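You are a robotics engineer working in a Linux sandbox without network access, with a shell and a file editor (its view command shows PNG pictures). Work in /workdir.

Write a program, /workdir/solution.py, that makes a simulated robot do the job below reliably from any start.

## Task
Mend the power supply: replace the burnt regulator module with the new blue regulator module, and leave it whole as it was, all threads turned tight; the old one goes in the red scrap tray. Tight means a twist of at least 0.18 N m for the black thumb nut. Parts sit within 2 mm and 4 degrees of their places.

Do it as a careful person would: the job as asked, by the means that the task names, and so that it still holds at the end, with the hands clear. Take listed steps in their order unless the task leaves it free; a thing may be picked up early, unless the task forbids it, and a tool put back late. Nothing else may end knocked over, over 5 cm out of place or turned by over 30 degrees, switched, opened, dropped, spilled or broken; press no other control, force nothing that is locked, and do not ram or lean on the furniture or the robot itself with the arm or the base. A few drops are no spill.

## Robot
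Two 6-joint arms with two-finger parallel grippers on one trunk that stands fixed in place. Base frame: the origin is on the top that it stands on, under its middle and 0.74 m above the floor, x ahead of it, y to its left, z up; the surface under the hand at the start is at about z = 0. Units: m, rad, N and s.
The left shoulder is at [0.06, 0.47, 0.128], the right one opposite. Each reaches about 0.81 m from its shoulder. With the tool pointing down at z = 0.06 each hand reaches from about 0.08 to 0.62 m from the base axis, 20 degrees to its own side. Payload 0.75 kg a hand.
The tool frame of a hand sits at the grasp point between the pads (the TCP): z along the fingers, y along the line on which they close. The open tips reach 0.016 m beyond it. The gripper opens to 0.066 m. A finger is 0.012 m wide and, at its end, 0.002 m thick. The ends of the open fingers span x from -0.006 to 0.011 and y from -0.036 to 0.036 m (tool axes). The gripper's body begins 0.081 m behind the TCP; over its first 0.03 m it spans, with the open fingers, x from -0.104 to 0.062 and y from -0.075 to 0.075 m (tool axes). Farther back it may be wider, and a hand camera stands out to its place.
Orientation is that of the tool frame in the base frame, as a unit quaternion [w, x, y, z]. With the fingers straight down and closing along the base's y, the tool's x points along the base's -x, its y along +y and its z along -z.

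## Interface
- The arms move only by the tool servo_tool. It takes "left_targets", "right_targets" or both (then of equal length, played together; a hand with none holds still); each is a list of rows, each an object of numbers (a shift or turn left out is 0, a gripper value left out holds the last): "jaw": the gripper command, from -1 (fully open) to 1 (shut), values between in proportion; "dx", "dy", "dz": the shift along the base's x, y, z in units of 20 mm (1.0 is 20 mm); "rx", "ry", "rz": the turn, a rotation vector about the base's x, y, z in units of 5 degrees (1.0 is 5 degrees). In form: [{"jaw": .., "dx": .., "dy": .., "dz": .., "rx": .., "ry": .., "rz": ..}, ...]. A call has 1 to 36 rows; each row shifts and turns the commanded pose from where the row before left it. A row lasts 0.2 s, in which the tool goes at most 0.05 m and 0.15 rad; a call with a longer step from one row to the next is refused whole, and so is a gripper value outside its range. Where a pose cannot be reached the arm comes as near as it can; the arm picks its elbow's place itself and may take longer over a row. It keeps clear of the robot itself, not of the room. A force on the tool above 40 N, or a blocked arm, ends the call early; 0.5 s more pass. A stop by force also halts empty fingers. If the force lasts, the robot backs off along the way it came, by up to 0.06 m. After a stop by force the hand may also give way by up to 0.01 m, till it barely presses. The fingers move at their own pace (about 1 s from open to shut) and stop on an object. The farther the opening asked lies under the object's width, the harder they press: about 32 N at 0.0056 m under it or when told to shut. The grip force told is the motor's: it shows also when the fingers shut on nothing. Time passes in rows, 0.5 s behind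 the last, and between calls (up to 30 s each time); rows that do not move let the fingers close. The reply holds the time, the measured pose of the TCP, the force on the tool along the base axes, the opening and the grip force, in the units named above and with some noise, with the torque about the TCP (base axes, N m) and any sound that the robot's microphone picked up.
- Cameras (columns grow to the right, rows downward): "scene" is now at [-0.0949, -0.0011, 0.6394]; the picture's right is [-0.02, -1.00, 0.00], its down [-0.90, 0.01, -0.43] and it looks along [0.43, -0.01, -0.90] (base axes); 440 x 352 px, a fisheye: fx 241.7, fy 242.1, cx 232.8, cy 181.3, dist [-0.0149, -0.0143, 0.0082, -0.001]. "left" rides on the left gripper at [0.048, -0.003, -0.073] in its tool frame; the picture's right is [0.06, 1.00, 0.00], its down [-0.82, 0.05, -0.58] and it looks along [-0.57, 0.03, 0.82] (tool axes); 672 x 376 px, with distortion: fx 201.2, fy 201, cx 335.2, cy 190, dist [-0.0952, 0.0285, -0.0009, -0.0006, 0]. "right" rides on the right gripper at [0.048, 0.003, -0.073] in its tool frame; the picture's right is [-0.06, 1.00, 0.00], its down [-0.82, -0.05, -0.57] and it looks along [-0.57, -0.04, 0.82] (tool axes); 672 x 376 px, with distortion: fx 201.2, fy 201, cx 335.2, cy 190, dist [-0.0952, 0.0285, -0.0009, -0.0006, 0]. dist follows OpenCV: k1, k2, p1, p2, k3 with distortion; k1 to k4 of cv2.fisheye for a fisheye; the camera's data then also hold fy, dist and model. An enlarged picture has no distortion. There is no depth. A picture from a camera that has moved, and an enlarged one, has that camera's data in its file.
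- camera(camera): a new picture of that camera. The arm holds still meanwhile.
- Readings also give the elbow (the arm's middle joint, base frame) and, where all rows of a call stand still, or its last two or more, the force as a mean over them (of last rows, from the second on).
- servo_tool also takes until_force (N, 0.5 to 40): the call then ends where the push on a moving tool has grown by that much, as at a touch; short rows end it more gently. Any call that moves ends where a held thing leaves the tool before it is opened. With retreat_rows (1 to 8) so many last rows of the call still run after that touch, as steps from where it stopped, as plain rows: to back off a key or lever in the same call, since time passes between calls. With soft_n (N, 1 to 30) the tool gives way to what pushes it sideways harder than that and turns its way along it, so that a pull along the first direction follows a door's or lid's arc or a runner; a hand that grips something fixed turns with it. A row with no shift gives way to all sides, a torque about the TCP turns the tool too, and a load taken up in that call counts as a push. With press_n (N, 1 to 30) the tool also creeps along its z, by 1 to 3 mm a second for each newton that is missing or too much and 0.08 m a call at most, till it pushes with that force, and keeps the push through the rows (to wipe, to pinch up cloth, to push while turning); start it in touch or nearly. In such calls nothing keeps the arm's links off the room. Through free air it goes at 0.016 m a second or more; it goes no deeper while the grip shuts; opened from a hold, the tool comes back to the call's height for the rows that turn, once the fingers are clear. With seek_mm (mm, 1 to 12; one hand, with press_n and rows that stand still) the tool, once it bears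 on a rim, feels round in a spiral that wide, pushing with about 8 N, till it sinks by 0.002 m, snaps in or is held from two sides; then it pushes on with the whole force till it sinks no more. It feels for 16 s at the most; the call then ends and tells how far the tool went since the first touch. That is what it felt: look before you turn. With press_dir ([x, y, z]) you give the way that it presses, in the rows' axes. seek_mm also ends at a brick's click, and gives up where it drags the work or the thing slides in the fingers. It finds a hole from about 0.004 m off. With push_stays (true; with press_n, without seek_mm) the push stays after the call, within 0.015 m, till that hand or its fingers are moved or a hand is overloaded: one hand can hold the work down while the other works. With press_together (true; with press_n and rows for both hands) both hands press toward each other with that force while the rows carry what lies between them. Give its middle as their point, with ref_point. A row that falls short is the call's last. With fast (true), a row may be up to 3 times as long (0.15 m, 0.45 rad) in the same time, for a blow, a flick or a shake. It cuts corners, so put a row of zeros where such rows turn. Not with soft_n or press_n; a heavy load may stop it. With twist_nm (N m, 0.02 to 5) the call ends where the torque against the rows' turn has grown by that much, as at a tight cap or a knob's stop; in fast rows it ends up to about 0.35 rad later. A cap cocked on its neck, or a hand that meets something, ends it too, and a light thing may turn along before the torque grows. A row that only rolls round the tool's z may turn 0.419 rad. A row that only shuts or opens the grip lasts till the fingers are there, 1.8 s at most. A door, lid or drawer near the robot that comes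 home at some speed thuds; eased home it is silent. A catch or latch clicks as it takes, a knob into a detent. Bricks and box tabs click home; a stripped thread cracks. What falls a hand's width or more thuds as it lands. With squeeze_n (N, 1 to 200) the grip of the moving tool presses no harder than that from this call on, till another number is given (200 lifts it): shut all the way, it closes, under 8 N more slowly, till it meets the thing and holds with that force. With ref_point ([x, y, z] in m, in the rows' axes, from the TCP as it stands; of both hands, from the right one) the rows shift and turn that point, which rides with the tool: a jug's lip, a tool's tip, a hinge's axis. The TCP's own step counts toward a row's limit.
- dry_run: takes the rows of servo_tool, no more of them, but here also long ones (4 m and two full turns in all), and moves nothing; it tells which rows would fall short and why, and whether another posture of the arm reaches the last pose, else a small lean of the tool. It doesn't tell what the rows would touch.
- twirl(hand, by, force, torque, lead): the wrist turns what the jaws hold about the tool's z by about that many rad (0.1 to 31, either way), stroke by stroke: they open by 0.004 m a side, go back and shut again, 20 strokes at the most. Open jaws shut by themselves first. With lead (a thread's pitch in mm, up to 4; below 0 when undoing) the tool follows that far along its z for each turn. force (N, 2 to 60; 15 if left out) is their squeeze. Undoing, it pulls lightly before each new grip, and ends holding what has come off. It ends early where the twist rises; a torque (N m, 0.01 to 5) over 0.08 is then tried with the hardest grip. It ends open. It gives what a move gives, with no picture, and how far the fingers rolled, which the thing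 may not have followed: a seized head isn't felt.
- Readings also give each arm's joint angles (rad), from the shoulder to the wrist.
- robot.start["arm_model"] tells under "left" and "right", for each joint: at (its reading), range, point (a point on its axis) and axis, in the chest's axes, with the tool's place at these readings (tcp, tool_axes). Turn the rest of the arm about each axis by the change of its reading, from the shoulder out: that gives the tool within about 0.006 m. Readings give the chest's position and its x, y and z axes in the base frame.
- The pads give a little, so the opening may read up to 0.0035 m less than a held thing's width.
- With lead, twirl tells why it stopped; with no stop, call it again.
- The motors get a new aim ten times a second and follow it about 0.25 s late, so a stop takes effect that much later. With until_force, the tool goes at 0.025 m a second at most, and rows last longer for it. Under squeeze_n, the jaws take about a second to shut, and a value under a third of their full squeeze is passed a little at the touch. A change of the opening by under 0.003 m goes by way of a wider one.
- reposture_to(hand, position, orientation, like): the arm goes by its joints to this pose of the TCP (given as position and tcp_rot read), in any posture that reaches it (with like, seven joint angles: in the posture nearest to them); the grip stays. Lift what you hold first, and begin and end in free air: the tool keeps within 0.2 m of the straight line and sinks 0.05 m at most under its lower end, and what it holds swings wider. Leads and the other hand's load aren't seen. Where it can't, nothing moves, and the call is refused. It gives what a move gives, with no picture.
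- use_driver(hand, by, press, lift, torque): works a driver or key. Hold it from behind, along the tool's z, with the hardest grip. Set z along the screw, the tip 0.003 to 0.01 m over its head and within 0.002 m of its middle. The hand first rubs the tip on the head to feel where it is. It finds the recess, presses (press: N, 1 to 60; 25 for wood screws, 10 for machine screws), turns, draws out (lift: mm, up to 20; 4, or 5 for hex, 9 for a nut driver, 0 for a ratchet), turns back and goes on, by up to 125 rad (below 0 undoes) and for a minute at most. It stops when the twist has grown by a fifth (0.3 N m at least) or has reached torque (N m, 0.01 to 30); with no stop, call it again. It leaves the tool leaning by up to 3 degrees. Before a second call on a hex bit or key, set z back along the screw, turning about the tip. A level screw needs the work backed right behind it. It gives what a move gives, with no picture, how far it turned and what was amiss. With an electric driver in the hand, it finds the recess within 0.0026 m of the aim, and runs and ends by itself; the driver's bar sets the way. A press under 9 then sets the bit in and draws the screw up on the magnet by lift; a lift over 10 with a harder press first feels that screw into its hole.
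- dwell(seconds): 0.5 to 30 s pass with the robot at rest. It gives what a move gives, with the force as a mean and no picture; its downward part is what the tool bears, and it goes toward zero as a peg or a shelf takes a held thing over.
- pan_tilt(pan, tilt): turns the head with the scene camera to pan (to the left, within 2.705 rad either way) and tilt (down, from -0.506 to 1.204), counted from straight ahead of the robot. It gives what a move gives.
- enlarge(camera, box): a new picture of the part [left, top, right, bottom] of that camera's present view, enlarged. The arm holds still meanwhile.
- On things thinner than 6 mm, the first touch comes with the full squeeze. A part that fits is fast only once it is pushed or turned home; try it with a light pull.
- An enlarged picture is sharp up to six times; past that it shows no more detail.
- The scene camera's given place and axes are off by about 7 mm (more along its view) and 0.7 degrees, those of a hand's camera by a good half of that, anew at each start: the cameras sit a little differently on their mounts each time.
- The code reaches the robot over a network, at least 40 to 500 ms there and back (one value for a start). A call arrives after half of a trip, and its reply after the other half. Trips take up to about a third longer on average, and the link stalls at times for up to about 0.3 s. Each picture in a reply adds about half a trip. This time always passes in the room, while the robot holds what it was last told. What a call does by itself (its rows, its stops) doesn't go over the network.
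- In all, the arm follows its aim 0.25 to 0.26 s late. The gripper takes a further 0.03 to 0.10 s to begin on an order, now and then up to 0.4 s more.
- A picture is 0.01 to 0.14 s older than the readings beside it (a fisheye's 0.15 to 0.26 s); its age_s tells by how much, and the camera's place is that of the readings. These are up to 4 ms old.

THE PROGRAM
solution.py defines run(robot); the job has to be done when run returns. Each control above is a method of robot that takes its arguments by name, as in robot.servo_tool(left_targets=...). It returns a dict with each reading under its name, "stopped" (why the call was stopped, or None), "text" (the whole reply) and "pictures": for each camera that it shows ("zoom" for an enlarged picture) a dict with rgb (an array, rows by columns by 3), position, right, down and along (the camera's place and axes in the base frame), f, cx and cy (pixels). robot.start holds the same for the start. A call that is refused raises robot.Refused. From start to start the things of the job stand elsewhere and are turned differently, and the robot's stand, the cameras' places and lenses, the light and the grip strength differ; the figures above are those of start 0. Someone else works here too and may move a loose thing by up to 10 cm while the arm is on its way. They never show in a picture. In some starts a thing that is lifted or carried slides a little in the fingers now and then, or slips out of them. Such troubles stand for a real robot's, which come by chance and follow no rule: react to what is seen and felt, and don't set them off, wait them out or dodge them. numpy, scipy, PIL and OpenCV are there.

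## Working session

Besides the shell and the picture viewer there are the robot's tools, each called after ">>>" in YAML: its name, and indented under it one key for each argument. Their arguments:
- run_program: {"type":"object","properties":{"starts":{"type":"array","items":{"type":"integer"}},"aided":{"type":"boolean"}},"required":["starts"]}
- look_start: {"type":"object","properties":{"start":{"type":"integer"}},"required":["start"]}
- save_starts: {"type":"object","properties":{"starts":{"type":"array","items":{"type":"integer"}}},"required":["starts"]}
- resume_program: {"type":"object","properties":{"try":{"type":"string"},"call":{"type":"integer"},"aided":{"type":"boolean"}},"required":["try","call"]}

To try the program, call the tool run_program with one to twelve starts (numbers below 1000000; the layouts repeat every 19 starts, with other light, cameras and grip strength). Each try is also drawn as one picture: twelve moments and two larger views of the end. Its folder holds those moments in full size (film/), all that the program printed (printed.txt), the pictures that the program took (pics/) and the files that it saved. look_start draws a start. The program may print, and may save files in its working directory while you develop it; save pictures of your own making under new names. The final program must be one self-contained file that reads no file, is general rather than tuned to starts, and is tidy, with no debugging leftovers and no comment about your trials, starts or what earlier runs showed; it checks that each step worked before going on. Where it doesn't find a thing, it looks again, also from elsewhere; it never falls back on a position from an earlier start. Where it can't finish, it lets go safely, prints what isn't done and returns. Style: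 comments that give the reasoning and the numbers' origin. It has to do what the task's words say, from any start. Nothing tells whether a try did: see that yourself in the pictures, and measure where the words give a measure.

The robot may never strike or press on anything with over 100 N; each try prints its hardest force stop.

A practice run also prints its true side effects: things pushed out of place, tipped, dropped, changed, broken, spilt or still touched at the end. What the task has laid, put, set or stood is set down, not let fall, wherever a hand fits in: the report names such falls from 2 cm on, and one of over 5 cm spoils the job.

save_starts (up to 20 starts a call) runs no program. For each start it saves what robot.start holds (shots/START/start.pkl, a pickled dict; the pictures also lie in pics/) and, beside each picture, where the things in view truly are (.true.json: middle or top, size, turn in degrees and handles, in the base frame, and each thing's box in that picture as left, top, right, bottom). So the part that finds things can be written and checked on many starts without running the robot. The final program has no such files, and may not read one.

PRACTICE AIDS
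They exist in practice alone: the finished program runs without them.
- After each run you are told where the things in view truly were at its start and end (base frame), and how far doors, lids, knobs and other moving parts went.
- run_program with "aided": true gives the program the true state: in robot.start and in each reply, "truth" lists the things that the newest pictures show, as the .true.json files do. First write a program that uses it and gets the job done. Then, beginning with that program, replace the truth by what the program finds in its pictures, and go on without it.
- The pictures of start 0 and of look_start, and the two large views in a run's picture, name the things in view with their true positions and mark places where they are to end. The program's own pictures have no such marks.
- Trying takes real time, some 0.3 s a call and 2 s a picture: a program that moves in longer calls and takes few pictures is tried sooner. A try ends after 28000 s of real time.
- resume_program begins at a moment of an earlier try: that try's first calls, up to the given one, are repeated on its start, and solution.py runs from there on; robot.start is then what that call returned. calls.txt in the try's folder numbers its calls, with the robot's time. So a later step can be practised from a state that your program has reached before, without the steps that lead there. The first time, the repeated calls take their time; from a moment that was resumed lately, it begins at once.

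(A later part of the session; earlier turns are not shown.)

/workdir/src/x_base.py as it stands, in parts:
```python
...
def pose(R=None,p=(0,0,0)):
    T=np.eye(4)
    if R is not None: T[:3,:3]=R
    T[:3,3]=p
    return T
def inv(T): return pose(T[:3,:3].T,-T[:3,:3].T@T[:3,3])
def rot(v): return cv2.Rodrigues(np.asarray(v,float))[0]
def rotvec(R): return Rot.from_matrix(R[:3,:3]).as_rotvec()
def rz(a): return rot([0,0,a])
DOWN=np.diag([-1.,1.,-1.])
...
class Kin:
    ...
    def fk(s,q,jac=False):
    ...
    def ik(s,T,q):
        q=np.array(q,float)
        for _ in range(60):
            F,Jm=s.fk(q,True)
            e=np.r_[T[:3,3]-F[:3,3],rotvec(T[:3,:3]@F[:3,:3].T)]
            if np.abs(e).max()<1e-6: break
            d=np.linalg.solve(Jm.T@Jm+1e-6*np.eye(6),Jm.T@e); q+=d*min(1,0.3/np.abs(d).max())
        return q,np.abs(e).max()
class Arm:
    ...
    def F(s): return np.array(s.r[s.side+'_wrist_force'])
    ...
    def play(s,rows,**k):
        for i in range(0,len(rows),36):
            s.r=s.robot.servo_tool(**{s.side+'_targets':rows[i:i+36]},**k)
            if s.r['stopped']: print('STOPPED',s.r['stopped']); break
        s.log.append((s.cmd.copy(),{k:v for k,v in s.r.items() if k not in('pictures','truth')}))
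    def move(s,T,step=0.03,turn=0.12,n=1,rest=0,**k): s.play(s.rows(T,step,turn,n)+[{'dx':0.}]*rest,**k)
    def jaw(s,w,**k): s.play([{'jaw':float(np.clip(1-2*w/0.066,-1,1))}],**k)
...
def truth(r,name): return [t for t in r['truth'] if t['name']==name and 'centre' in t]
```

View /workdir/v/m.png

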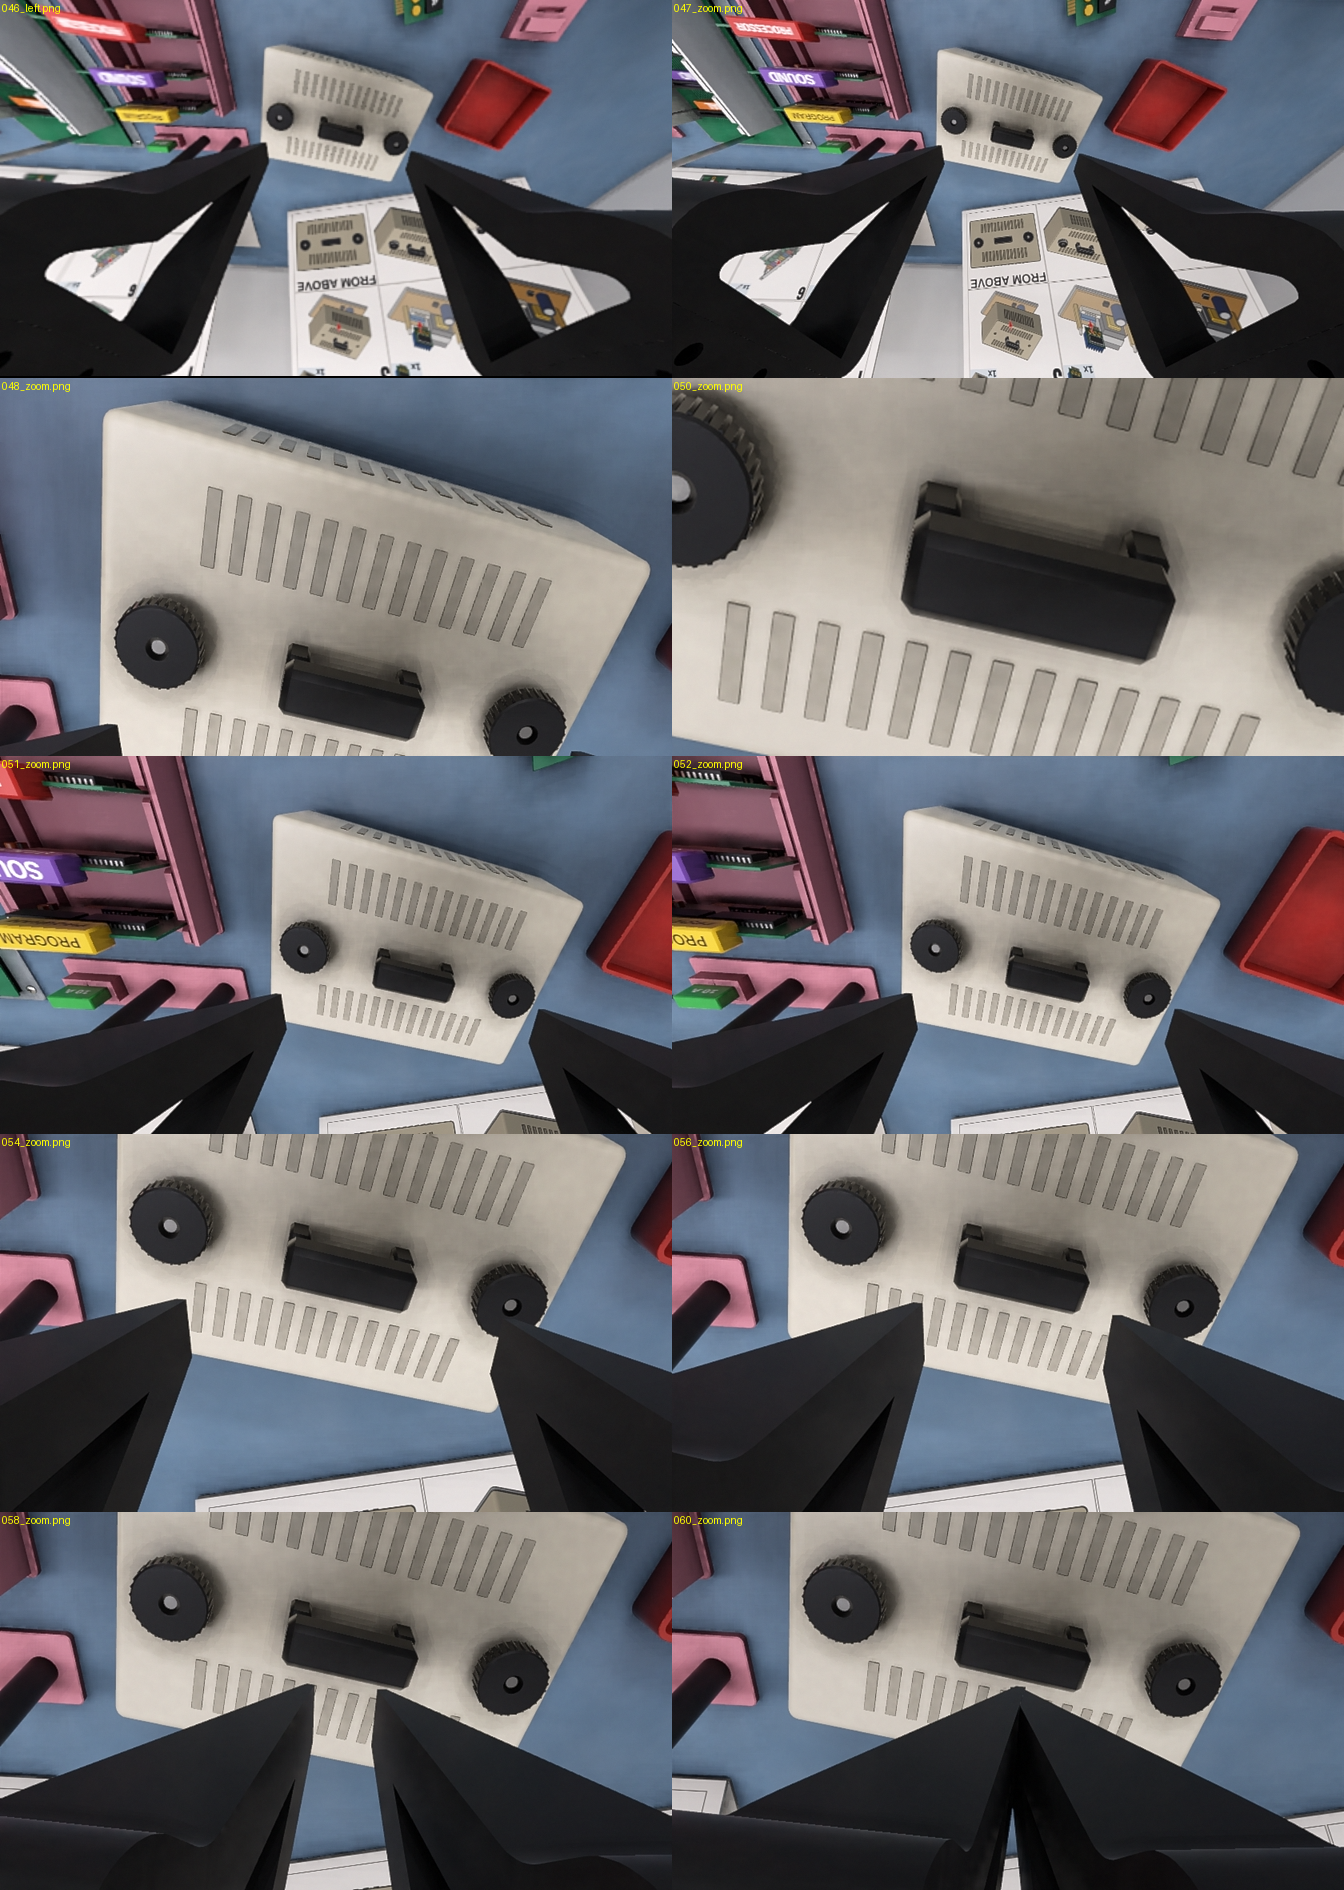

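```bash
cd /workdir; cat >> src/x_base.py <<'EOF'
def campose(p):
    R=np.array([p['right'],p['down'],p['along']]).T; U,_,V=np.linalg.svd(R)
    return pose(U@V,p['position'])
def zoom_at(robot,arm,Tc,pts,margin=12):
    """Tc: camera pose guess; pts world points"""
    P=(inv(Tc)@np.c_[pts,np.ones(len(pts))].T).T[:,:3]
    k=robot.start['pictures'][arm.side] if arm.side in robot.start['pictures'] else dict(f=201.2,fy=201,cx=335.2,cy=190,dist=np.array([-0.0952, 0.0285, -0.0009, -0.0006, 0]))
    uv=cv2.projectPoints(P,np.zeros(3),np.zeros(3),np.array([[k['f'],0,k['cx']],[0,k['fy'],k['cy']],[0,0,1]]),k['dist'])[0][:,0]
    lo=np.clip(uv.min(0)-margin,0,[660,360]);hi=np.clip(uv.max(0)+margin,lo+10,[672,376])
    return robot.enlarge(camera=arm.side,box=[int(v) for v in (*lo,*hi)])['pictures']['zoom']
def save(name,obj): pickle.dump(obj,open(name,'wb'))
EOF
cat > src/e2.py <<'EOF'
def run(robot):
    L=Arm(robot,'left',robot.start['arm_model'])
    c=truth(robot.start,'power supply cover')[0]; C=pose(rz(np.radians(c['yaw'])),[*c['centre'][:2],0.073])
    X=inv(L.T)@campose(robot.start['pictures']['left'])
    print(X)
    rng=np.random.default_rng(1)
    pts=(C@np.array([[x,y,0,1] for x in(-.06,.06) for y in(-.045,.045)]).T).T[:,:3]
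    out=[]; fing=[]
    for i in range(36):
        yaw=np.radians([0,0,0,0,0,0,30,60,90,120,90,60,30,0,-30,-60,-90,-120,-90,-60,-30,0][i%22]-30)
        tilt=rng.uniform(-1,1,3)*[.35,.35,0]*(i>=12)
        R=rot(tilt)@rz(yaw)@DOWN
        h=rng.uniform(.075,.14)
        p=C[:3,3]-R[:,2]*h+R[:,0]*rng.uniform(-.005,.03)+R[:,1]*rng.uniform(-.04,.04)
        T=pose(R,p); q,e=L.kin.ik(T,L.q)
        if e>1e-4: continue
        L.move(T,rest=2)
        z=zoom_at(robot,L,L.T@X,pts,22)
        out.append(dict(pic=z,r={k:v for k,v in L.r.items() if k not in('pictures',)},cmd=L.cmd.copy()))
        if i in (0,5):
            for w in [0.05,0.035,0.02,0.005,0.066]:
                L.jaw(w,); L.play([{'dx':0}]*2); fing.append((L.w,robot.enlarge(camera='left',box=[240,105,430,205])['pictures']['zoom']))
    save('data.pkl',dict(out=out,fing=fing,C=C,model=robot.start['arm_model'],X=X))
EOF
cat src/x_base.py src/e2.py > solution.py
```

```text
(no output)
```

>>> run_program:
  starts: [2,10,8]
  aided: true

```text
start 2: the program ran to its end; ended at 99 s after 102 calls; force stops 0; side effects: none; picture: runs/004_start2/film.png
truly, at the start (base frame, m): power supply chassis middle [0.298, 0.164, 0.042], turned -100.0 degrees; power supply cover middle [0.298, 0.164, 0.053], turned -100.0 degrees; blue regulator module middle [0.184, 0.231, 0.01], turned 20.0 degrees; black thumb nut middle [0.308, 0.221, 0.079], turned -100.0 degrees; black thumb nut middle [0.288, 0.107, 0.079], turned -100.0 degrees; red scrap tray top [0.279, 0.355, 0.004], turned 77.0 degrees; holding bar middle [0.24, -0.323, 0.018], turned -90.0 degrees; pink bar rest middle [0.24, -0.323, 0.007], turned -90.0 degrees; computer leaflet middle [0.514, -0.198, 0.133], turned -90.0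 degrees; red scrap tray middle [0.279, 0.355, 0.014], turned -103.0 degrees; pink module holder middle [0.185, 0.365, 0.011], turned -90.0 degrees; power supply leaflet middle [0.529, 0.312, 0.133], turned -75.0 degrees; green blade fuse middle [0.352, -0.072, 0.024], turned -90.0 degrees
truly, at the end (base frame, m): power supply chassis middle [0.298, 0.164, 0.042], turned -100.0 degrees; power supply cover middle [0.298, 0.164, 0.053], turned -100.0 degrees; blue regulator module middle [0.184, 0.231, 0.01], turned 20.0 degrees; black thumb nut middle [0.308, 0.221, 0.079], turned -100.0 degrees; black thumb nut middle [0.288, 0.107, 0.079], turned -100.0 degrees; red scrap tray top [0.279, 0.355, 0.004], turned 77.0 degrees; red scrap tray middle [0.279, 0.355, 0.014], turned -103.0 degrees; spacer sleeve middle [0.352, 0.022, 0.046], turned 90.0 degrees; power supply leaflet middle [0.529, 0.312, 0.133], turned -75.0 degrees; pink module holder middle [0.185, 0.365, 0.011], turned -90.0 degrees; spacer sleeve middle [0.352, -0.024, 0.046], turned 90.0 degrees; program card middle [0.294, -0.027, 0.044], turned -90.0 degrees; sound card middle [0.262, -0.027, 0.044], turned -90.0 degrees; holding bar middle [0.24, -0.323, 0.018], turned -90.0 degrees; processor card middle [0.23, -0.027, 0.044], turned -90.0 degrees; pink bar rest middle [0.24, -0.323, 0.007], turned -90.0 degrees
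[[ 0.0611 -0.8166 -0.574   0.048 ]
 [ 0.9981  0.0507  0.0341 -0.0029]
 [ 0.0013 -0.575   0.8181 -0.0732]
 [ 0.      0.      0.      1.    ]]

start 10: the program ran to its end; ended at 124 s after 102 calls; force stops 0; side effects: none; picture: runs/004_start10/film.png
truly, at the start (base frame, m): power supply chassis middle [0.202, 0.102, 0.042], turned -54.0 degrees; power supply cover middle [0.202, 0.102, 0.053], turned -54.0 degrees; blue regulator module middle [0.409, 0.232, 0.01], turned 0.0 degrees; black thumb nut middle [0.168, 0.149, 0.079], turned -54.0 degrees; black thumb nut middle [0.235, 0.055, 0.079], turned -54.0 degrees; red scrap tray top [0.417, 0.105, 0.004], turned -78.0 degrees; holding bar middle [0.34, -0.423, 0.018], turned -90.0 degrees; pink bar rest middle [0.34, -0.423, 0.007], turned -90.0 degrees; pink module holder middle [0.408, 0.287, 0.011], turned -105.0 degrees; computer leaflet middle [0.614, -0.298, 0.133], turned -90.0 degrees; power supply leaflet middle [0.63, 0.242, 0.133], turned -79.0 degrees; red scrap tray middle [0.417, 0.105, 0.014], turned 102.0 degrees; green blade fuse middle [0.452, -0.172, 0.024], turned -90.0 degrees; program card middle [0.394, -0.127, 0.044], turned -90.0 degrees; sound card middle [0.362, -0.127, 0.044], turned -90.0 degrees; processor card middle [0.33, -0.127, 0.044], turned -90.0 degrees
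truly, at the end (base frame, m): power supply chassis middle [0.202, 0.102, 0.042], turned -54.0 degrees; power supply cover middle [0.202, 0.102, 0.053], turned -54.0 degrees; blue regulator module middle [0.409, 0.232, 0.01], turned 0.0 degrees; black thumb nut middle [0.168, 0.149, 0.079], turned -54.0 degrees; black thumb nut middle [0.235, 0.055, 0.079], turned -54.0 degrees; red scrap tray top [0.417, 0.105, 0.004], turned -78.0 degrees; holding bar middle [0.34, -0.423, 0.018], turned -90.0 degrees; pink bar rest middle [0.34, -0.423, 0.007], turned -90.0 degrees; red scrap tray middle [0.417, 0.105, 0.014], turned 102.0 degrees; pink module holder middle [0.408, 0.287, 0.011], turned -105.0 degrees; computer leaflet middle [0.614, -0.298, 0.133], turned -90.0 degrees; memory card middle [0.234, -0.127, 0.044], turned -90.0 degrees; video card middle [0.266, -0.127, 0.044], turned -90.0 degrees; serial card middle [0.298, -0.127, 0.044], turned -90.0 degrees; processor card middle [0.33, -0.127, 0.044], turned -90.0 degrees; sound card middle [0.362, -0.127, 0.044], turned -90.0 degrees
[[ 0.0587 -0.8181 -0.5721  0.0479]
 [ 0.9983  0.048   0.0339 -0.0026]
 [-0.0003 -0.5731  0.8195 -0.0734]
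 [ 0.      0.      0.      1.    ]]

start 8: the program ran to its end; ended at 101 s after 90 calls; force stops 0; side effects: none; picture: runs/004_start8/film.png
truly, at the start (base frame, m): power supply chassis middle [0.324, 0.06, 0.042], turned -80.0 degrees; power supply cover middle [0.324, 0.06, 0.053], turned -80.0 degrees; blue regulator module middle [0.199, 0.243, 0.01], turned -176.0 degrees; black thumb nut middle [0.314, 0.117, 0.079], turned -80.0 degrees; black thumb nut middle [0.333, 0.003, 0.079], turned -80.0 degrees; red scrap tray top [0.4, 0.259, 0.004], turned 128.0 degrees; holding bar middle [0.34, -0.423, 0.018], turned -90.0 degrees; pink bar rest middle [0.34, -0.423, 0.007], turned -90.0 degrees; red scrap tray middle [0.4, 0.259, 0.014], turned -52.0 degrees; pink module holder middle [0.285, 0.265, 0.011], turned -90.0 degrees; computer leaflet middle [0.614, -0.298, 0.133], turned -90.0 degrees; power supply leaflet middle [0.638, 0.165, 0.133], turned -99.0 degrees; green blade fuse middle [0.452, -0.172, 0.024], turned -90.0 degrees; program card middle [0.394, -0.127, 0.044], turned -90.0 degrees; sound card middle [0.362, -0.127, 0.044], turned -90.0 degrees; processor card middle [0.33, -0.127, 0.044], turned -90.0 degrees
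truly, at the end (base frame, m): power supply chassis middle [0.324, 0.06, 0.042], turned -80.0 degrees; power supply cover middle [0.324, 0.06, 0.053], turned -80.0 degrees; blue regulator module middle [0.199, 0.243, 0.01], turned -176.0 degrees; black thumb nut middle [0.314, 0.117, 0.079], turned -80.0 degrees; black thumb nut middle [0.333, 0.003, 0.079], turned -80.0 degrees; red scrap tray top [0.4, 0.259, 0.004], turned 128.0 degrees; holding bar middle [0.34, -0.423, 0.018], turned -90.0 degrees; pink bar rest middle [0.34, -0.423, 0.007], turned -90.0 degrees; red scrap tray middle [0.4, 0.259, 0.014], turned -52.0 degrees; pink module holder middle [0.285, 0.265, 0.011], turned -90.0 degrees; spacer sleeve middle [0.452, -0.078, 0.046], turned 90.0 degrees; sound card middle [0.362, -0.127, 0.044], turned -90.0 degrees; processor card middle [0.33, -0.127, 0.044], turned -90.0 degrees; program card middle [0.394, -0.127, 0.044], turned -90.0 degrees; serial card middle [0.298, -0.127, 0.044], turned -90.0 degrees; video card middle [0.266, -0.127, 0.044], turned -90.0 degrees
[[ 0.0581 -0.8166 -0.5742  0.0473]
 [ 0.9983  0.0475  0.0334 -0.0033]
 [ 0.     -0.5752  0.818  -0.0734]
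 [ 0.      0.      0.      1.    ]]
```

```bash
cd /workdir; ls runs; cat runs/004_start2/printed.txt
```

```text
002_start2
003_start2
004_start10
004_start2
004_start8
[[ 0.0611 -0.8166 -0.574   0.048 ]
 [ 0.9981  0.0507  0.0341 -0.0029]
 [ 0.0013 -0.575   0.8181 -0.0732]
 [ 0.      0.      0.      1.    ]]
```

```bash
cd /workdir; cat > src/x_view.py <<'EOF'
class View:
    def __init__(s,pic,T=None):
        s.rgb=pic['rgb']; s.f=pic['f']; s.c=np.array([pic['cx'],pic['cy']]); s.T=campose(pic) if T is None else T
    def project(s,P):
        Q=(np.asarray(P)-s.T[:3,3])@s.T[:3,:3]
        return s.f*Q[...,:2]/Q[...,2:]+s.c
    def ray(s,uv):
        uv=np.asarray(uv,float); d=np.concatenate([(uv-s.c)/s.f,np.ones(uv.shape[:-1]+(1,))],-1)@s.T[:3,:3].T
        return d/np.linalg.norm(d,axis=-1,keepdims=True)
    def flat(s,F,half,res):
        x,y=np.meshgrid(np.arange(-half[0],half[0]+res/2,res),np.arange(-half[1],half[1]+res/2,res))
        uv=s.project(F[:3,3]+x[...,None]*F[:3,0]+y[...,None]*F[:3,1]).astype(np.float32)
        return cv2.remap(s.rgb,uv[...,0],uv[...,1],cv2.INTER_CUBIC)
def apply(T,P): return np.asarray(P)@T[:3,:3].T+T[:3,3]
EOF
cat > dev.py <<'EOF'
exec(open('/workdir/src/x_base.py').read()); exec(open('/workdir/src/x_view.py').read())
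from PIL import Image
def load(f): return pickle.load(open(f,'rb'))
def grid(ims,out,cols=3,scale=1):
    h=max(i.shape[0] for i in ims);w=max(i.shape[1] for i in ims);rows=(len(ims)+cols-1)//cols
    W=np.zeros((h*rows,w*cols,3),np.uint8)
    for j,i in enumerate(ims):
        if i.ndim==2: i=np.dstack([i]*3)
        W[j//cols*h:j//cols*h+i.shape[0],j%cols*w:j%cols*w+i.shape[1]]=i
    if scale!=1: W=cv2.resize(W,None,fx=scale,fy=scale,interpolation=cv2.INTER_AREA if scale<1 else cv2.INTER_CUBIC)
    Image.fromarray(W).save('/workdir/v/'+out+'.png')
EOF
python3 -c "
from dev import *
ims=[]
for s in (2,10,8):
    d=load(f'runs/004_start{s}/data.pkl')
    for i in (0,3,9,17): ims.append(View(d['out'][i]['pic']).flat(d['C'],(.095,.07),.0005))
grid(ims,'m',4)
"
```

```text
(no output)
```

View /workdir/v/m.png

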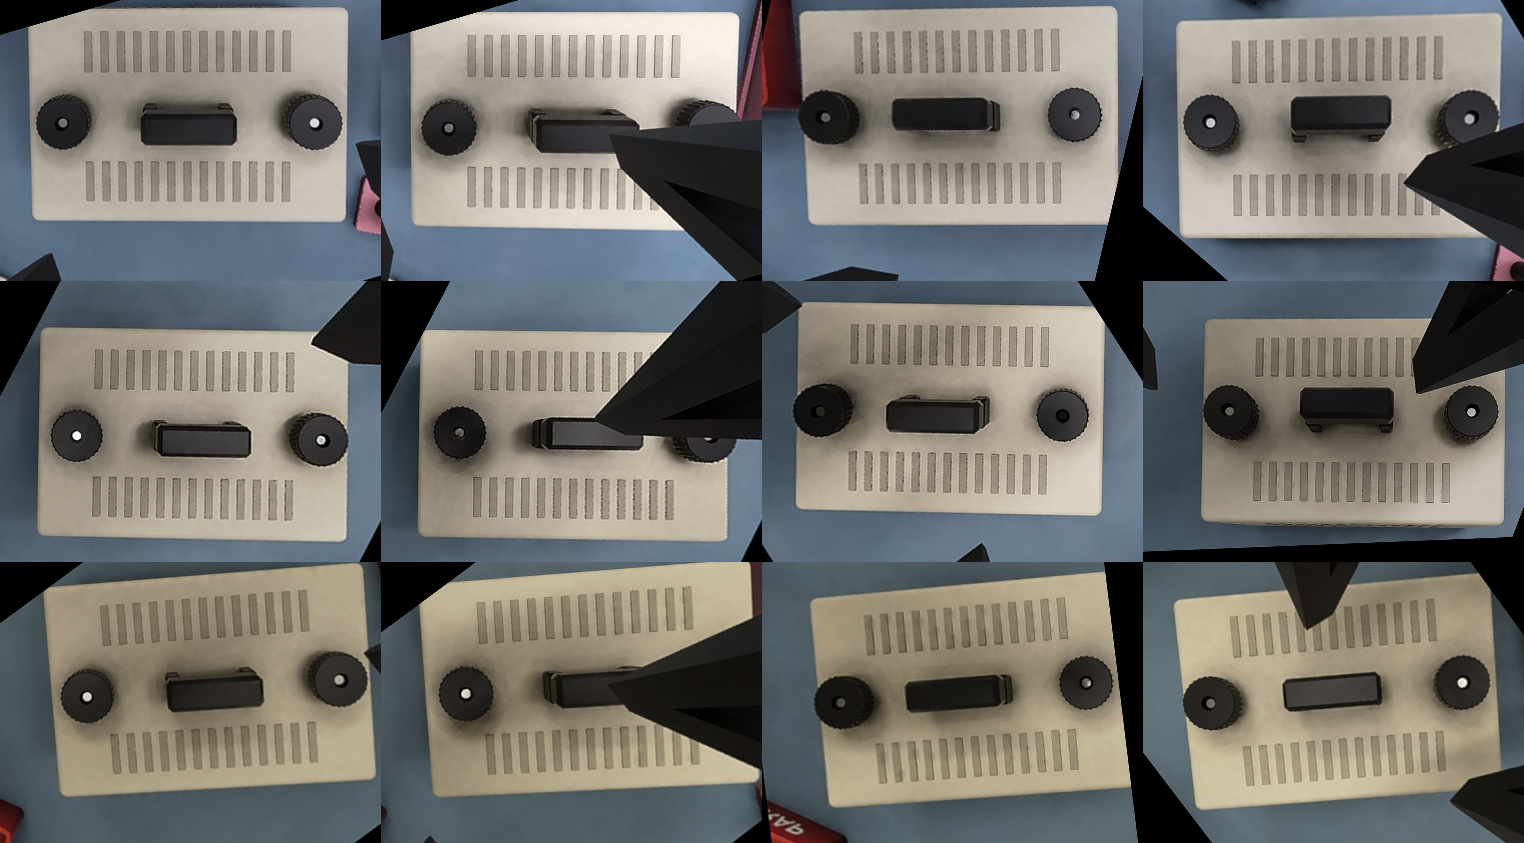

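```bash
cd /workdir; cat > src/x_fit.py <<'EOF'
def tone(rgb): return np.log(rgb.astype(np.float32)+12)
def outline(corners,want=(0,0,0),step=0.002,trim=0.0006,closed=True):
    """samples along a flat convex polygon: rows of point, tangent, inward direction, colour step"""
    c=np.asarray(corners,float); mid=c.mean(0); out=[]
    for a,b in list(zip(c,np.roll(c,-1,0)))[:len(c) if closed else -1]:
        l=np.linalg.norm(b-a); d=(b-a)/l; n=max(1,int(round((l-2*trim)/step)))
        s=trim+(np.arange(n)+.5)/n*(l-2*trim)
        inward=mid-a-d*((mid-a)@d); inward/=np.linalg.norm(inward)+1e-12
        out.append(np.c_[a+s[:,None]*d,np.tile([*d,*inward,*want],(n,1))])
    return np.vstack(out)
def rect(x0,x1,y0,y1,z): return [[x0,y0,z],[x1,y0,z],[x1,y1,z],[x0,y1,z]]
def search(view,img,T,E,reach):
    P=apply(T,E[:,:3]); uv=view.project(P)
    t=view.project(P+1e-4*E[:,3:6]@T[:3,:3].T)-uv; t/=np.linalg.norm(t,axis=1,keepdims=True)+1e-12
    n=np.c_[-t[:,1],t[:,0]]
    n*=np.where(((view.project(P+1e-4*E[:,6:9]@T[:3,:3].T)-uv)*n).sum(1)<0,-1,1)[:,None]
    K=int(min(np.ceil(reach),10))+1; st=max(1,reach/10); s=np.arange(-K-1,K+2)*st
    pr=0
    for o in (-1.5,0,1.5):
        g=(uv[:,None]+s[None,:,None]*n[:,None]+o*st*t[:,None]).astype(np.float32)
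        pr=pr+cv2.remap(img,g[...,0],g[...,1],cv2.INTER_LINEAR,borderMode=cv2.BORDER_REPLICATE)/3
    g=pr[:,2:]-pr[:,:-2]; W=E[:,9:12]; wn=np.linalg.norm(W,axis=1)
    sc=np.where(wn[:,None]>0,np.einsum('nkc,nc->nk',g,W)/(wn[:,None]+1e-9),np.linalg.norm(g,axis=2))
    a,b,c=sc[:,:-2],sc[:,1:-1],sc[:,2:]
    peak=(b>=a)&(b>c)&(b>0.04)
    off=s[2:-2]+st*0.5*(a-c)/np.minimum(a-2*b+c,-1e-6)
    h,w=img.shape[:2]; inside=(uv>3).all(1)&(uv[:,0]<w-4)&(uv[:,1]<h-4)
    return uv,n,np.where(peak,off,0),np.where(peak&inside[:,None],b,0),inside
def fit(view,T,E,reaches,cap=0.25):
    base=tone(view.rgb); T=T.copy()
    for reach in reaches:
        dist=np.linalg.norm(apply(T,E[:,:3].mean(0))-view.T[:3,3]); r=max(2.5,reach*view.f/dist)
        img=cv2.GaussianBlur(base,(0,0),max(0.7,r/10))
        uv0,n,off,val,inside=search(view,img,T,E,r)
        val=np.minimum(val,cap)
        for sg in (r/1.5,r/2.5,r/4,r/5,r/5):
            sg=max(sg,0.6)
            P=apply(T,E[:,:3]); Q=(P-view.T[:3,3])@view.T[:3,:3]
            uv=view.f*Q[:,:2]/Q[:,2:]+view.c
            res=off-((uv-uv0)*n).sum(1)[:,None]
            w=val/(1+(res/sg)**2)**2; k=w.argmax(1); i=np.arange(len(E)); w=w[i,k]/cap; e=res[i,k]
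            gq=view.f/Q[:,2:]*np.c_[n,-(n*Q[:,:2]).sum(1)/Q[:,2]]
            go=gq@view.T[:3,:3].T@T[:3,:3]
            Jm=np.c_[go,np.cross(E[:,:3],go)]
            H=Jm.T@(Jm*w[:,None])/sg**2
            d=np.linalg.solve(H+np.diag([1/0.01**2]*3+[1/0.1**2]*3),Jm.T@(w*e)/sg**2)
            T=T@pose(rot(d[3:]),d[:3])
    good=(np.abs(e)<1.0)&(w>0.1)
    return T,dict(good=good,inside=inside,e=e,w=w,H=H,n=n,m=uv+e[:,None]*n)
def vents(pitch=.008,w=.004,l=.02,y=.032,z=0.0):
    return np.vstack([outline(rect(i*pitch-w/2,i*pitch+w/2,s*y-l/2,s*y+l/2,z),(-1,-1,-1),0.004) for i in range(-6,7) for s in(-1,1)])
def draw(view,T,E,info=None,scale=1):
    im=cv2.resize(view.rgb,None,fx=scale,fy=scale,interpolation=cv2.INTER_CUBIC)
    for i,u in enumerate(view.project(apply(T,E[:,:3]))):
        if np.abs(u).max()<5000: cv2.circle(im,tuple(int(round(x)) for x in ((u+.5)*scale-.5)*16),14,(0,255,0) if info is None or info['good'][i] else (255,0,0),-1,cv2.LINE_AA,4)
    return im
def cover_coarse(view,C):
    res=.001; best=(-9,)
    tpl=np.zeros((107,157),np.float32)
    for i in range(-6,7):
        for s in(-1,1): tpl[53+s*32-10:53+s*32+11,78+i*8-2:78+i*8+3]=1
    tpl=tpl[8:-8,20:-20]
    for a in np.radians(np.arange(-10,11,2.5)):
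        F=C@pose(rz(a)); g=tone(cv2.GaussianBlur(view.flat(F,(.11,.085),res/2),(0,0),1)[::2,::2]).mean(2)
        bh=cv2.morphologyEx(g,cv2.MORPH_BLACKHAT,np.ones((1,8),np.uint8)); bh=np.where(bh<.7,np.minimum(bh,.2),0).astype(np.float32)
        m=cv2.matchTemplate(bh,tpl,cv2.TM_CCOEFF_NORMED); _,v,_,l=cv2.minMaxLoc(m)
        if v>best[0]: best=(v,F@pose(None,[(l[0]+58-110)*res,(l[1]+45-85)*res,0]))
    return best
EOF
cat >> dev.py <<'EOF'
exec(open('/workdir/src/x_fit.py').read())
EOF
cat > t1.py <<'EOF'
from dev import *
E=vents(); ims=[]
for s in (2,10,8):
    d=load(f'runs/004_start{s}/data.pkl'); t0=time.time()
    for i,o in enumerate(d['out']):
        v=View(o['pic']); sc,T=cover_coarse(v,d['C'])
        c=[fit(v,T@pose(None,[k*.008,0,0]),E,(.003,.002,.001,.0006)) for k in(-1,0,1)]
        T,info=max(c,key=lambda x:x[1]['good'].sum())
        o['T']=T;o['info']=info
        D=inv(d['C'])@T
        if i%4==0: print(s,i,round(sc,2),[x[1]['good'].sum() for x in c],np.round(np.std(info['e'][info['good']]),2),np.round(D[:3,3]*1e3,1),np.round(np.degrees(rotvec(D)),1))
        if i in(0,3): ims.append(draw(v,T,E,info))
    print(time.time()-t0); save(f'data/cov{s}.pkl',d)
grid(ims,'m',2)
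EOF
python3 t1.py
```

```text
2 0 0.67 [np.int64(288), np.int64(312), np.int64(288)] 0.14 [ -1.9 -12.9   5.4] [-2.5 -1.3 -0.4]
2 4 0.5 [np.int64(257), np.int64(269), np.int64(281)] 0.17 [ -2.1 -10.5   7. ] [-2.4 -1.4  0.1]
2 8 0.72 [np.int64(288), np.int64(312), np.int64(288)] 0.13 [  3.8 -12.9   4.8] [-3.1 -1.6 -0.1]
2 12 0.55 [np.int64(252), np.int64(264), np.int64(240)] 0.2 [ -2.  -13.4   3.5] [-3.2 -1.1  0.4]
2 16 0.35 [np.int64(126), np.int64(88), np.int64(89)] 0.4 [-8.5 -1.7 17.9] [-1.   8.   0.1]
2 20 0.49 [np.int64(288), np.int64(312), np.int64(289)] 0.11 [-1.8 -7.   8.4] [-2.2 -1.9 -0.3]
2 24 0.55 [np.int64(283), np.int64(307), np.int64(283)] 0.18 [-1.3 -9.5  7.9] [-2.6 -2.  -0.5]
2 28 0.39 [np.int64(258), np.int64(282), np.int64(306)] 0.2 [ 1.5 -7.1 11.7] [-2.  -2.2 -0.3]
2 32 0.52 [np.int64(288), np.int64(312), np.int64(288)] 0.16 [ 4.5 -8.2  9.3] [-2.6 -2.3 -0.2]
6.478370904922485
10 0 0.7 [np.int64(288), np.int64(312), np.int64(288)] 0.15 [ 1.5  6.6 -0.4] [ 0.7 -0.3  0.9]
10 4 0.7 [np.int64(286), np.int64(303), np.int64(281)] 0.17 [ 1.7  6.6 -0.6] [ 0.6 -0.4  0.8]
10 8 0.69 [np.int64(288), np.int64(312), np.int64(288)] 0.17 [-4.  -1.7 -0.6] [ 0.  -0.8  0.9]
10 12 0.69 [np.int64(287), np.int64(308), np.int64(284)] 0.14 [-1.8  4.6  1.1] [ 0.7 -0.7  0.7]
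10 16 0.6 [np.int64(282), np.int64(306), np.int64(282)] 0.17 [ 8.9  1.8 -0.2] [ 0.6 -0.6  1.1]
10 20 0.68 [np.int64(282), np.int64(306), np.int64(283)] 0.2 [ 3.8  6.2 -2.7] [ 1.2 -0.4  0.9]
10 24 0.71 [np.int64(288), np.int64(312), np.int64(288)] 0.15 [ 0.1  6.  -1.7] [ 1.  -0.1  0.9]
10 28 0.6 [np.int64(288), np.int64(312), np.int64(289)] 0.15 [-3.8  4.3 -3.5] [0.6 0.6 0.8]
10 32 0.69 [np.int64(285), np.int64(310), np.int64(286)] 0.16 [-4.8 -2.  -0.7] [ 0.1 -0.3  1. ]
6.877373695373535
8 0 0.63 [np.int64(288), np.int64(312), np.int64(288)] 0.09 [  8.1 -10.4   5.2] [-1.8 -2.5 -4.4]
8 4 0.44 [np.int64(281), np.int64(297), np.int64(274)] 0.12 [  4.3 -10.4   7.2] [-1.6 -2.4 -4.1]
8 8 0.67 [np.int64(288), np.int64(312), np.int64(288)] 0.11 [ 11.  -10.    5.2] [-1.4 -2.7 -4.3]
8 12 0.59 [np.int64(252), np.int64(263), np.int64(239)] 0.18 [  6.9 -12.4   2.6] [-2.9 -2.2 -4.2]
8 16 0.64 [np.int64(288), np.int64(312), np.int64(288)] 0.12 [ 5.3 -6.   4.1] [-2.5 -2.2 -4.5]
8 20 0.34 [np.int64(240), np.int64(264), np.int64(288)] 0.13 [-3.8 -8.2  6.5] [-0.5 -1.8 -3.6]
8 24 0.49 [np.int64(283), np.int64(300), np.int64(277)] 0.11 [  5.2 -10.    7.4] [-2.  -2.8 -4.1]
8 28 0.42 [np.int64(253), np.int64(275), np.int64(299)] 0.12 [ 7.5 -9.1  6.6] [-0.5 -1.9 -3.7]
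4.74917459487915
```

View /workdir/v/m.png

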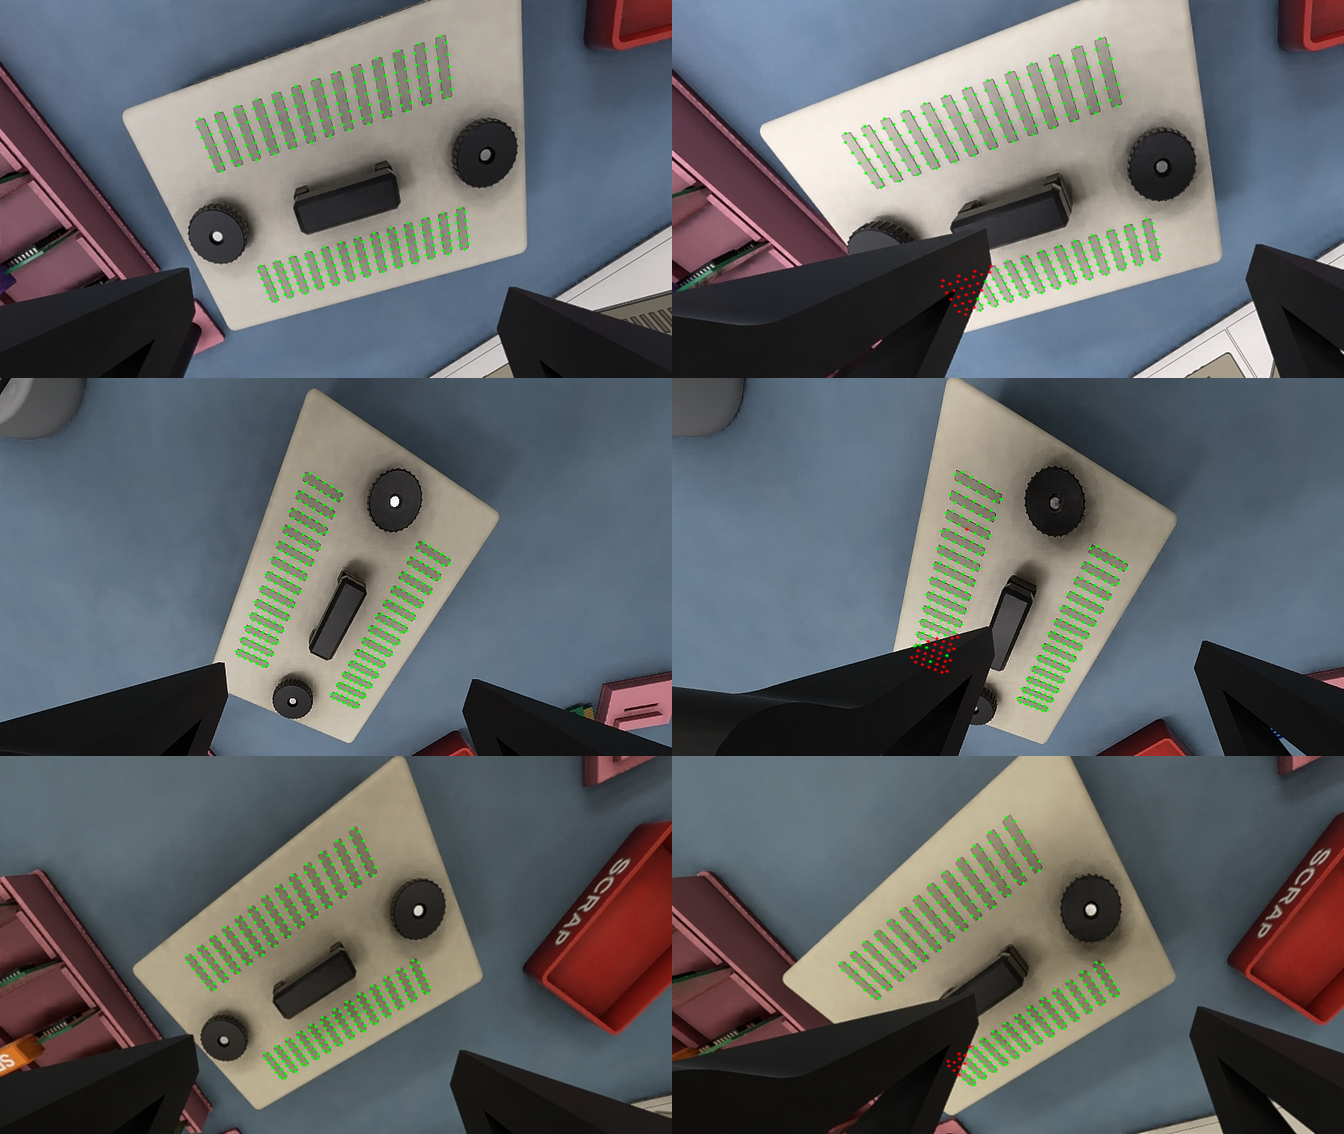

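```bash
cd /workdir; cat > t2.py <<'EOF'
from dev import *
from scipy.optimize import least_squares
def ex(v): return pose(rot(v[3:]),v[:3])
for s in (2,10,8):
    d=load(f'data/cov{s}.pkl'); K=Kin(d['model']['left']); 
    Xs=[inv(K.fk(np.array(o['r']['left_joint angles'])[J]))@campose(o['pic']) for o in d['out']]
    X=pose(Rot.from_matrix([x[:3,:3] for x in Xs]).mean().as_matrix(),np.mean([x[:3,3] for x in Xs],0))
    D=[];qp=None
    for o in d['out']:
        q0=np.array(o['r']['left_joint angles'])[J]; q,_=K.ik(campose(o['pic'])@inv(X),q0)
        qc,_=K.ik(o['cmd'],q0)
        sg=np.sign(q-qp) if qp is not None else np.zeros(6); qp=q
        T,Jm=K.fk(q,True)
        # gravity lever: weight at a point 0.1 behind tcp
        pc=-0.12*T[:3,2]; g=(Jm[:3]+np.cross(Jm[3:].T,pc).T)[2]
        if o['info']['good'].sum()>230 and np.abs(sg).sum()>0: D.append((q,inv(o['T'])@campose(o['pic']),sg,g,qc-q))
    def res(x,use):
        x=x*use; r=[]
        for q,M,sg,g,de in D:
            Tt=K.fk(q+x[:6]+x[18:24]*sg+x[24:30]*g+x[30:36]*de)@X@ex(x[6:12])
            Cq=Tt@inv(M); E=inv(d['C']@ex(x[12:18]))@Cq
            r.append(np.r_[E[:3,3]*1e3,np.degrees(rotvec(E))*3])
        return np.r_[np.ravel(r),x[12:18]/[.0005,.0005,.0002,1e-4,1e-4,.005],x*10]
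    for name,idx in [('off+cam',[]),('+backlash',range(18,24)),('+grav',range(24,30)),('+back+grav',range(18,30)),('+de+grav',range(24,36))]:
        use=np.zeros(36);use[:18]=1;use[list(idx)]=1
        o=least_squares(res,np.zeros(36),args=(use,),loss='soft_l1',f_scale=.5); x=o.x*use; r=o.fun[:6*len(D)].reshape(-1,6)
        print(s,name,len(D),'med mm',np.round(np.median(np.abs(r[:,:3]),0)*1.5,2),'deg',np.round(np.median(np.abs(r[:,3:]),0)*.5,2))
        print('    off',np.round(np.degrees(x[:6]),2),'cam',np.round(x[6:9]*1e3,1),np.round(np.degrees(x[9:12]),2),'bl',np.round(np.degrees(x[18:24]),2),'g',np.round(np.degrees(x[24:30]),1),np.round(x[30:],2) if use[30] else '')
EOF
python3 t2.py
```

```text
2 off+cam 33 med mm [0.2  0.17 0.1 ] deg [0.07 0.12 0.04]
    off [ 1.41  0.37 -0.15 -2.99 -0.9   0.9 ] cam [-1.8  0.3  5.5] [-0.13  0.22 -0.93] bl [ 0.  0. -0. -0.  0.  0.] g [-0. -0. -0. -0. -0.  0.] 
2 +backlash 33 med mm [0.19 0.16 0.11] deg [0.08 0.12 0.04]
    off [ 1.41  0.37 -0.16 -2.99 -0.89  0.89] cam [-1.8  0.2  5.5] [-0.13  0.22 -0.93] bl [ 0.01  0.    0.01  0.01  0.   -0.01] g [-0. -0. -0. -0. -0. -0.] 
2 +grav 33 med mm [0.17 0.17 0.11] deg [0.07 0.11 0.04]
    off [ 1.41  0.45 -0.07 -2.99 -0.92  0.89] cam [-1.8  0.3  5.4] [-0.13  0.22 -0.93] bl [ 0.  0. -0. -0.  0.  0.] g [-0.   0.2  0.3  0.8  0.1 -0. ] 
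2 +back+grav 33 med mm [0.17 0.17 0.1 ] deg [0.07 0.11 0.04]
    off [ 1.41  0.42 -0.12 -2.99 -0.9   0.89] cam [-1.8  0.3  5.5] [-0.13  0.22 -0.93] bl [ 0.01  0.    0.01  0.    0.   -0.01] g [-0.   0.1  0.1  0.8  0.  -0. ] 
2 +de+grav 33 med mm [0.21 0.14 0.1 ] deg [0.07 0.11 0.04]
    off [ 1.41  0.45 -0.07 -2.99 -0.92  0.89] cam [-1.8  0.3  5.4] [-0.13  0.22 -0.93] bl [-0. -0.  0. -0. -0. -0.] g [ 0.   0.2  0.2  0.7  0.2 -0. ] [-0.01  0.01  0.01 -0.   -0.   -0.  ]
10 off+cam 35 med mm [0.13 0.14 0.15] deg [0.09 0.08 0.04]
    off [-0.51  0.23 -0.29  0.6   0.81 -0.83] cam [-4.6 -1.9 -1.9] [-0.27 -0.84  0.43] bl [-0.  0.  0.  0.  0.  0.] g [ 0.  0. -0. -0. -0. -0.] 
10 +backlash 35 med mm [0.13 0.16 0.13] deg [0.09 0.08 0.04]
    off [-0.51  0.24 -0.3   0.6   0.81 -0.83] cam [-4.6 -1.9 -1.9] [-0.27 -0.84  0.43] bl [ 0.   -0.    0.    0.01  0.    0.  ] g [ 0. -0.  0. -0. -0.  0.] 
10 +grav 35 med mm [0.14 0.15 0.14] deg [0.09 0.07 0.04]
    off [-0.51  0.21 -0.51  0.6   0.79 -0.83] cam [-4.6 -1.9 -2. ] [-0.27 -0.84  0.43] bl [ 0. -0.  0. -0. -0. -0.] g [-0.  -0.1 -0.8  0.4  1.1 -0. ] 
10 +back+grav 35 med mm [0.13 0.15 0.15] deg [0.09 0.07 0.04]
    off [-0.51  0.19 -0.52  0.6   0.79 -0.83] cam [-4.6 -1.9 -2. ] [-0.27 -0.84  0.43] bl [ 0.   -0.    0.01  0.01  0.    0.  ] g [-0.  -0.1 -0.8  0.2  1.1 -0. ] 
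10 +de+grav 35 med mm [0.14 0.13 0.14] deg [0.08 0.07 0.04]
    off [-0.51  0.21 -0.47  0.59  0.78 -0.83] cam [-4.6 -1.9 -2. ] [-0.27 -0.84  0.43] bl [ 0. -0.  0.  0.  0. -0.] g [ 0.  -0.1 -0.7  0.3  1.  -0. ] [ 0.01 -0.   -0.    0.02  0.    0.02]
8 off+cam 27 med mm [0.21 0.1  0.24] deg [0.07 0.11 0.03]
    off [ 0.13  0.51 -0.33 -2.07  1.51  2.25] cam [-2.1 -0.4  3.1] [-0.26  1.43 -1.4 ] bl [ 0.  0.  0. -0.  0.  0.] g [-0. -0. -0. -0. -0.  0.] 
8 +backlash 27 med mm [0.22 0.13 0.25] deg [0.04 0.13 0.04]
    off [ 0.14  0.56 -0.4  -2.08  1.53  2.25] cam [-2.  -0.4  3.1] [-0.26  1.43 -1.4 ] bl [-0.01 -0.    0.03 -0.01  0.02 -0.  ] g [ 0.  0.  0. -0.  0.  0.] 
8 +grav 27 med mm [0.27 0.16 0.14] deg [0.07 0.12 0.02]
    off [ 0.17  1.42 -0.66 -2.05  1.47  2.25] cam [-2.   0.2  2.1] [-0.28  1.42 -1.41] bl [-0. -0.  0. -0. -0.  0.] g [-0.   1.2 -0.2  4.5  1.8  0. ] 
8 +back+grav 27 med mm [0.29 0.15 0.12] deg [0.06 0.12 0.05]
    off [ 0.19  1.49 -0.74 -2.06  1.47  2.24] cam [-2.   0.3  1.9] [-0.29  1.41 -1.41] bl [-0.01  0.01  0.03 -0.02  0.02 -0.01] g [-0.   1.3 -0.2  5.1  2.   0. ] 
8 +de+grav 27 med mm [0.29 0.13 0.15] deg [0.07 0.12 0.03]
    off [ 0.17  1.4  -0.67 -2.05  1.48  2.25] cam [-2.   0.3  2.1] [-0.3   1.41 -1.41] bl [-0. -0.  0.  0. -0. -0.] g [-0.   1.2 -0.2  4.4  1.8  0. ] [-0.02 -0.01 -0.01  0.01  0.01 -0.01]
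```

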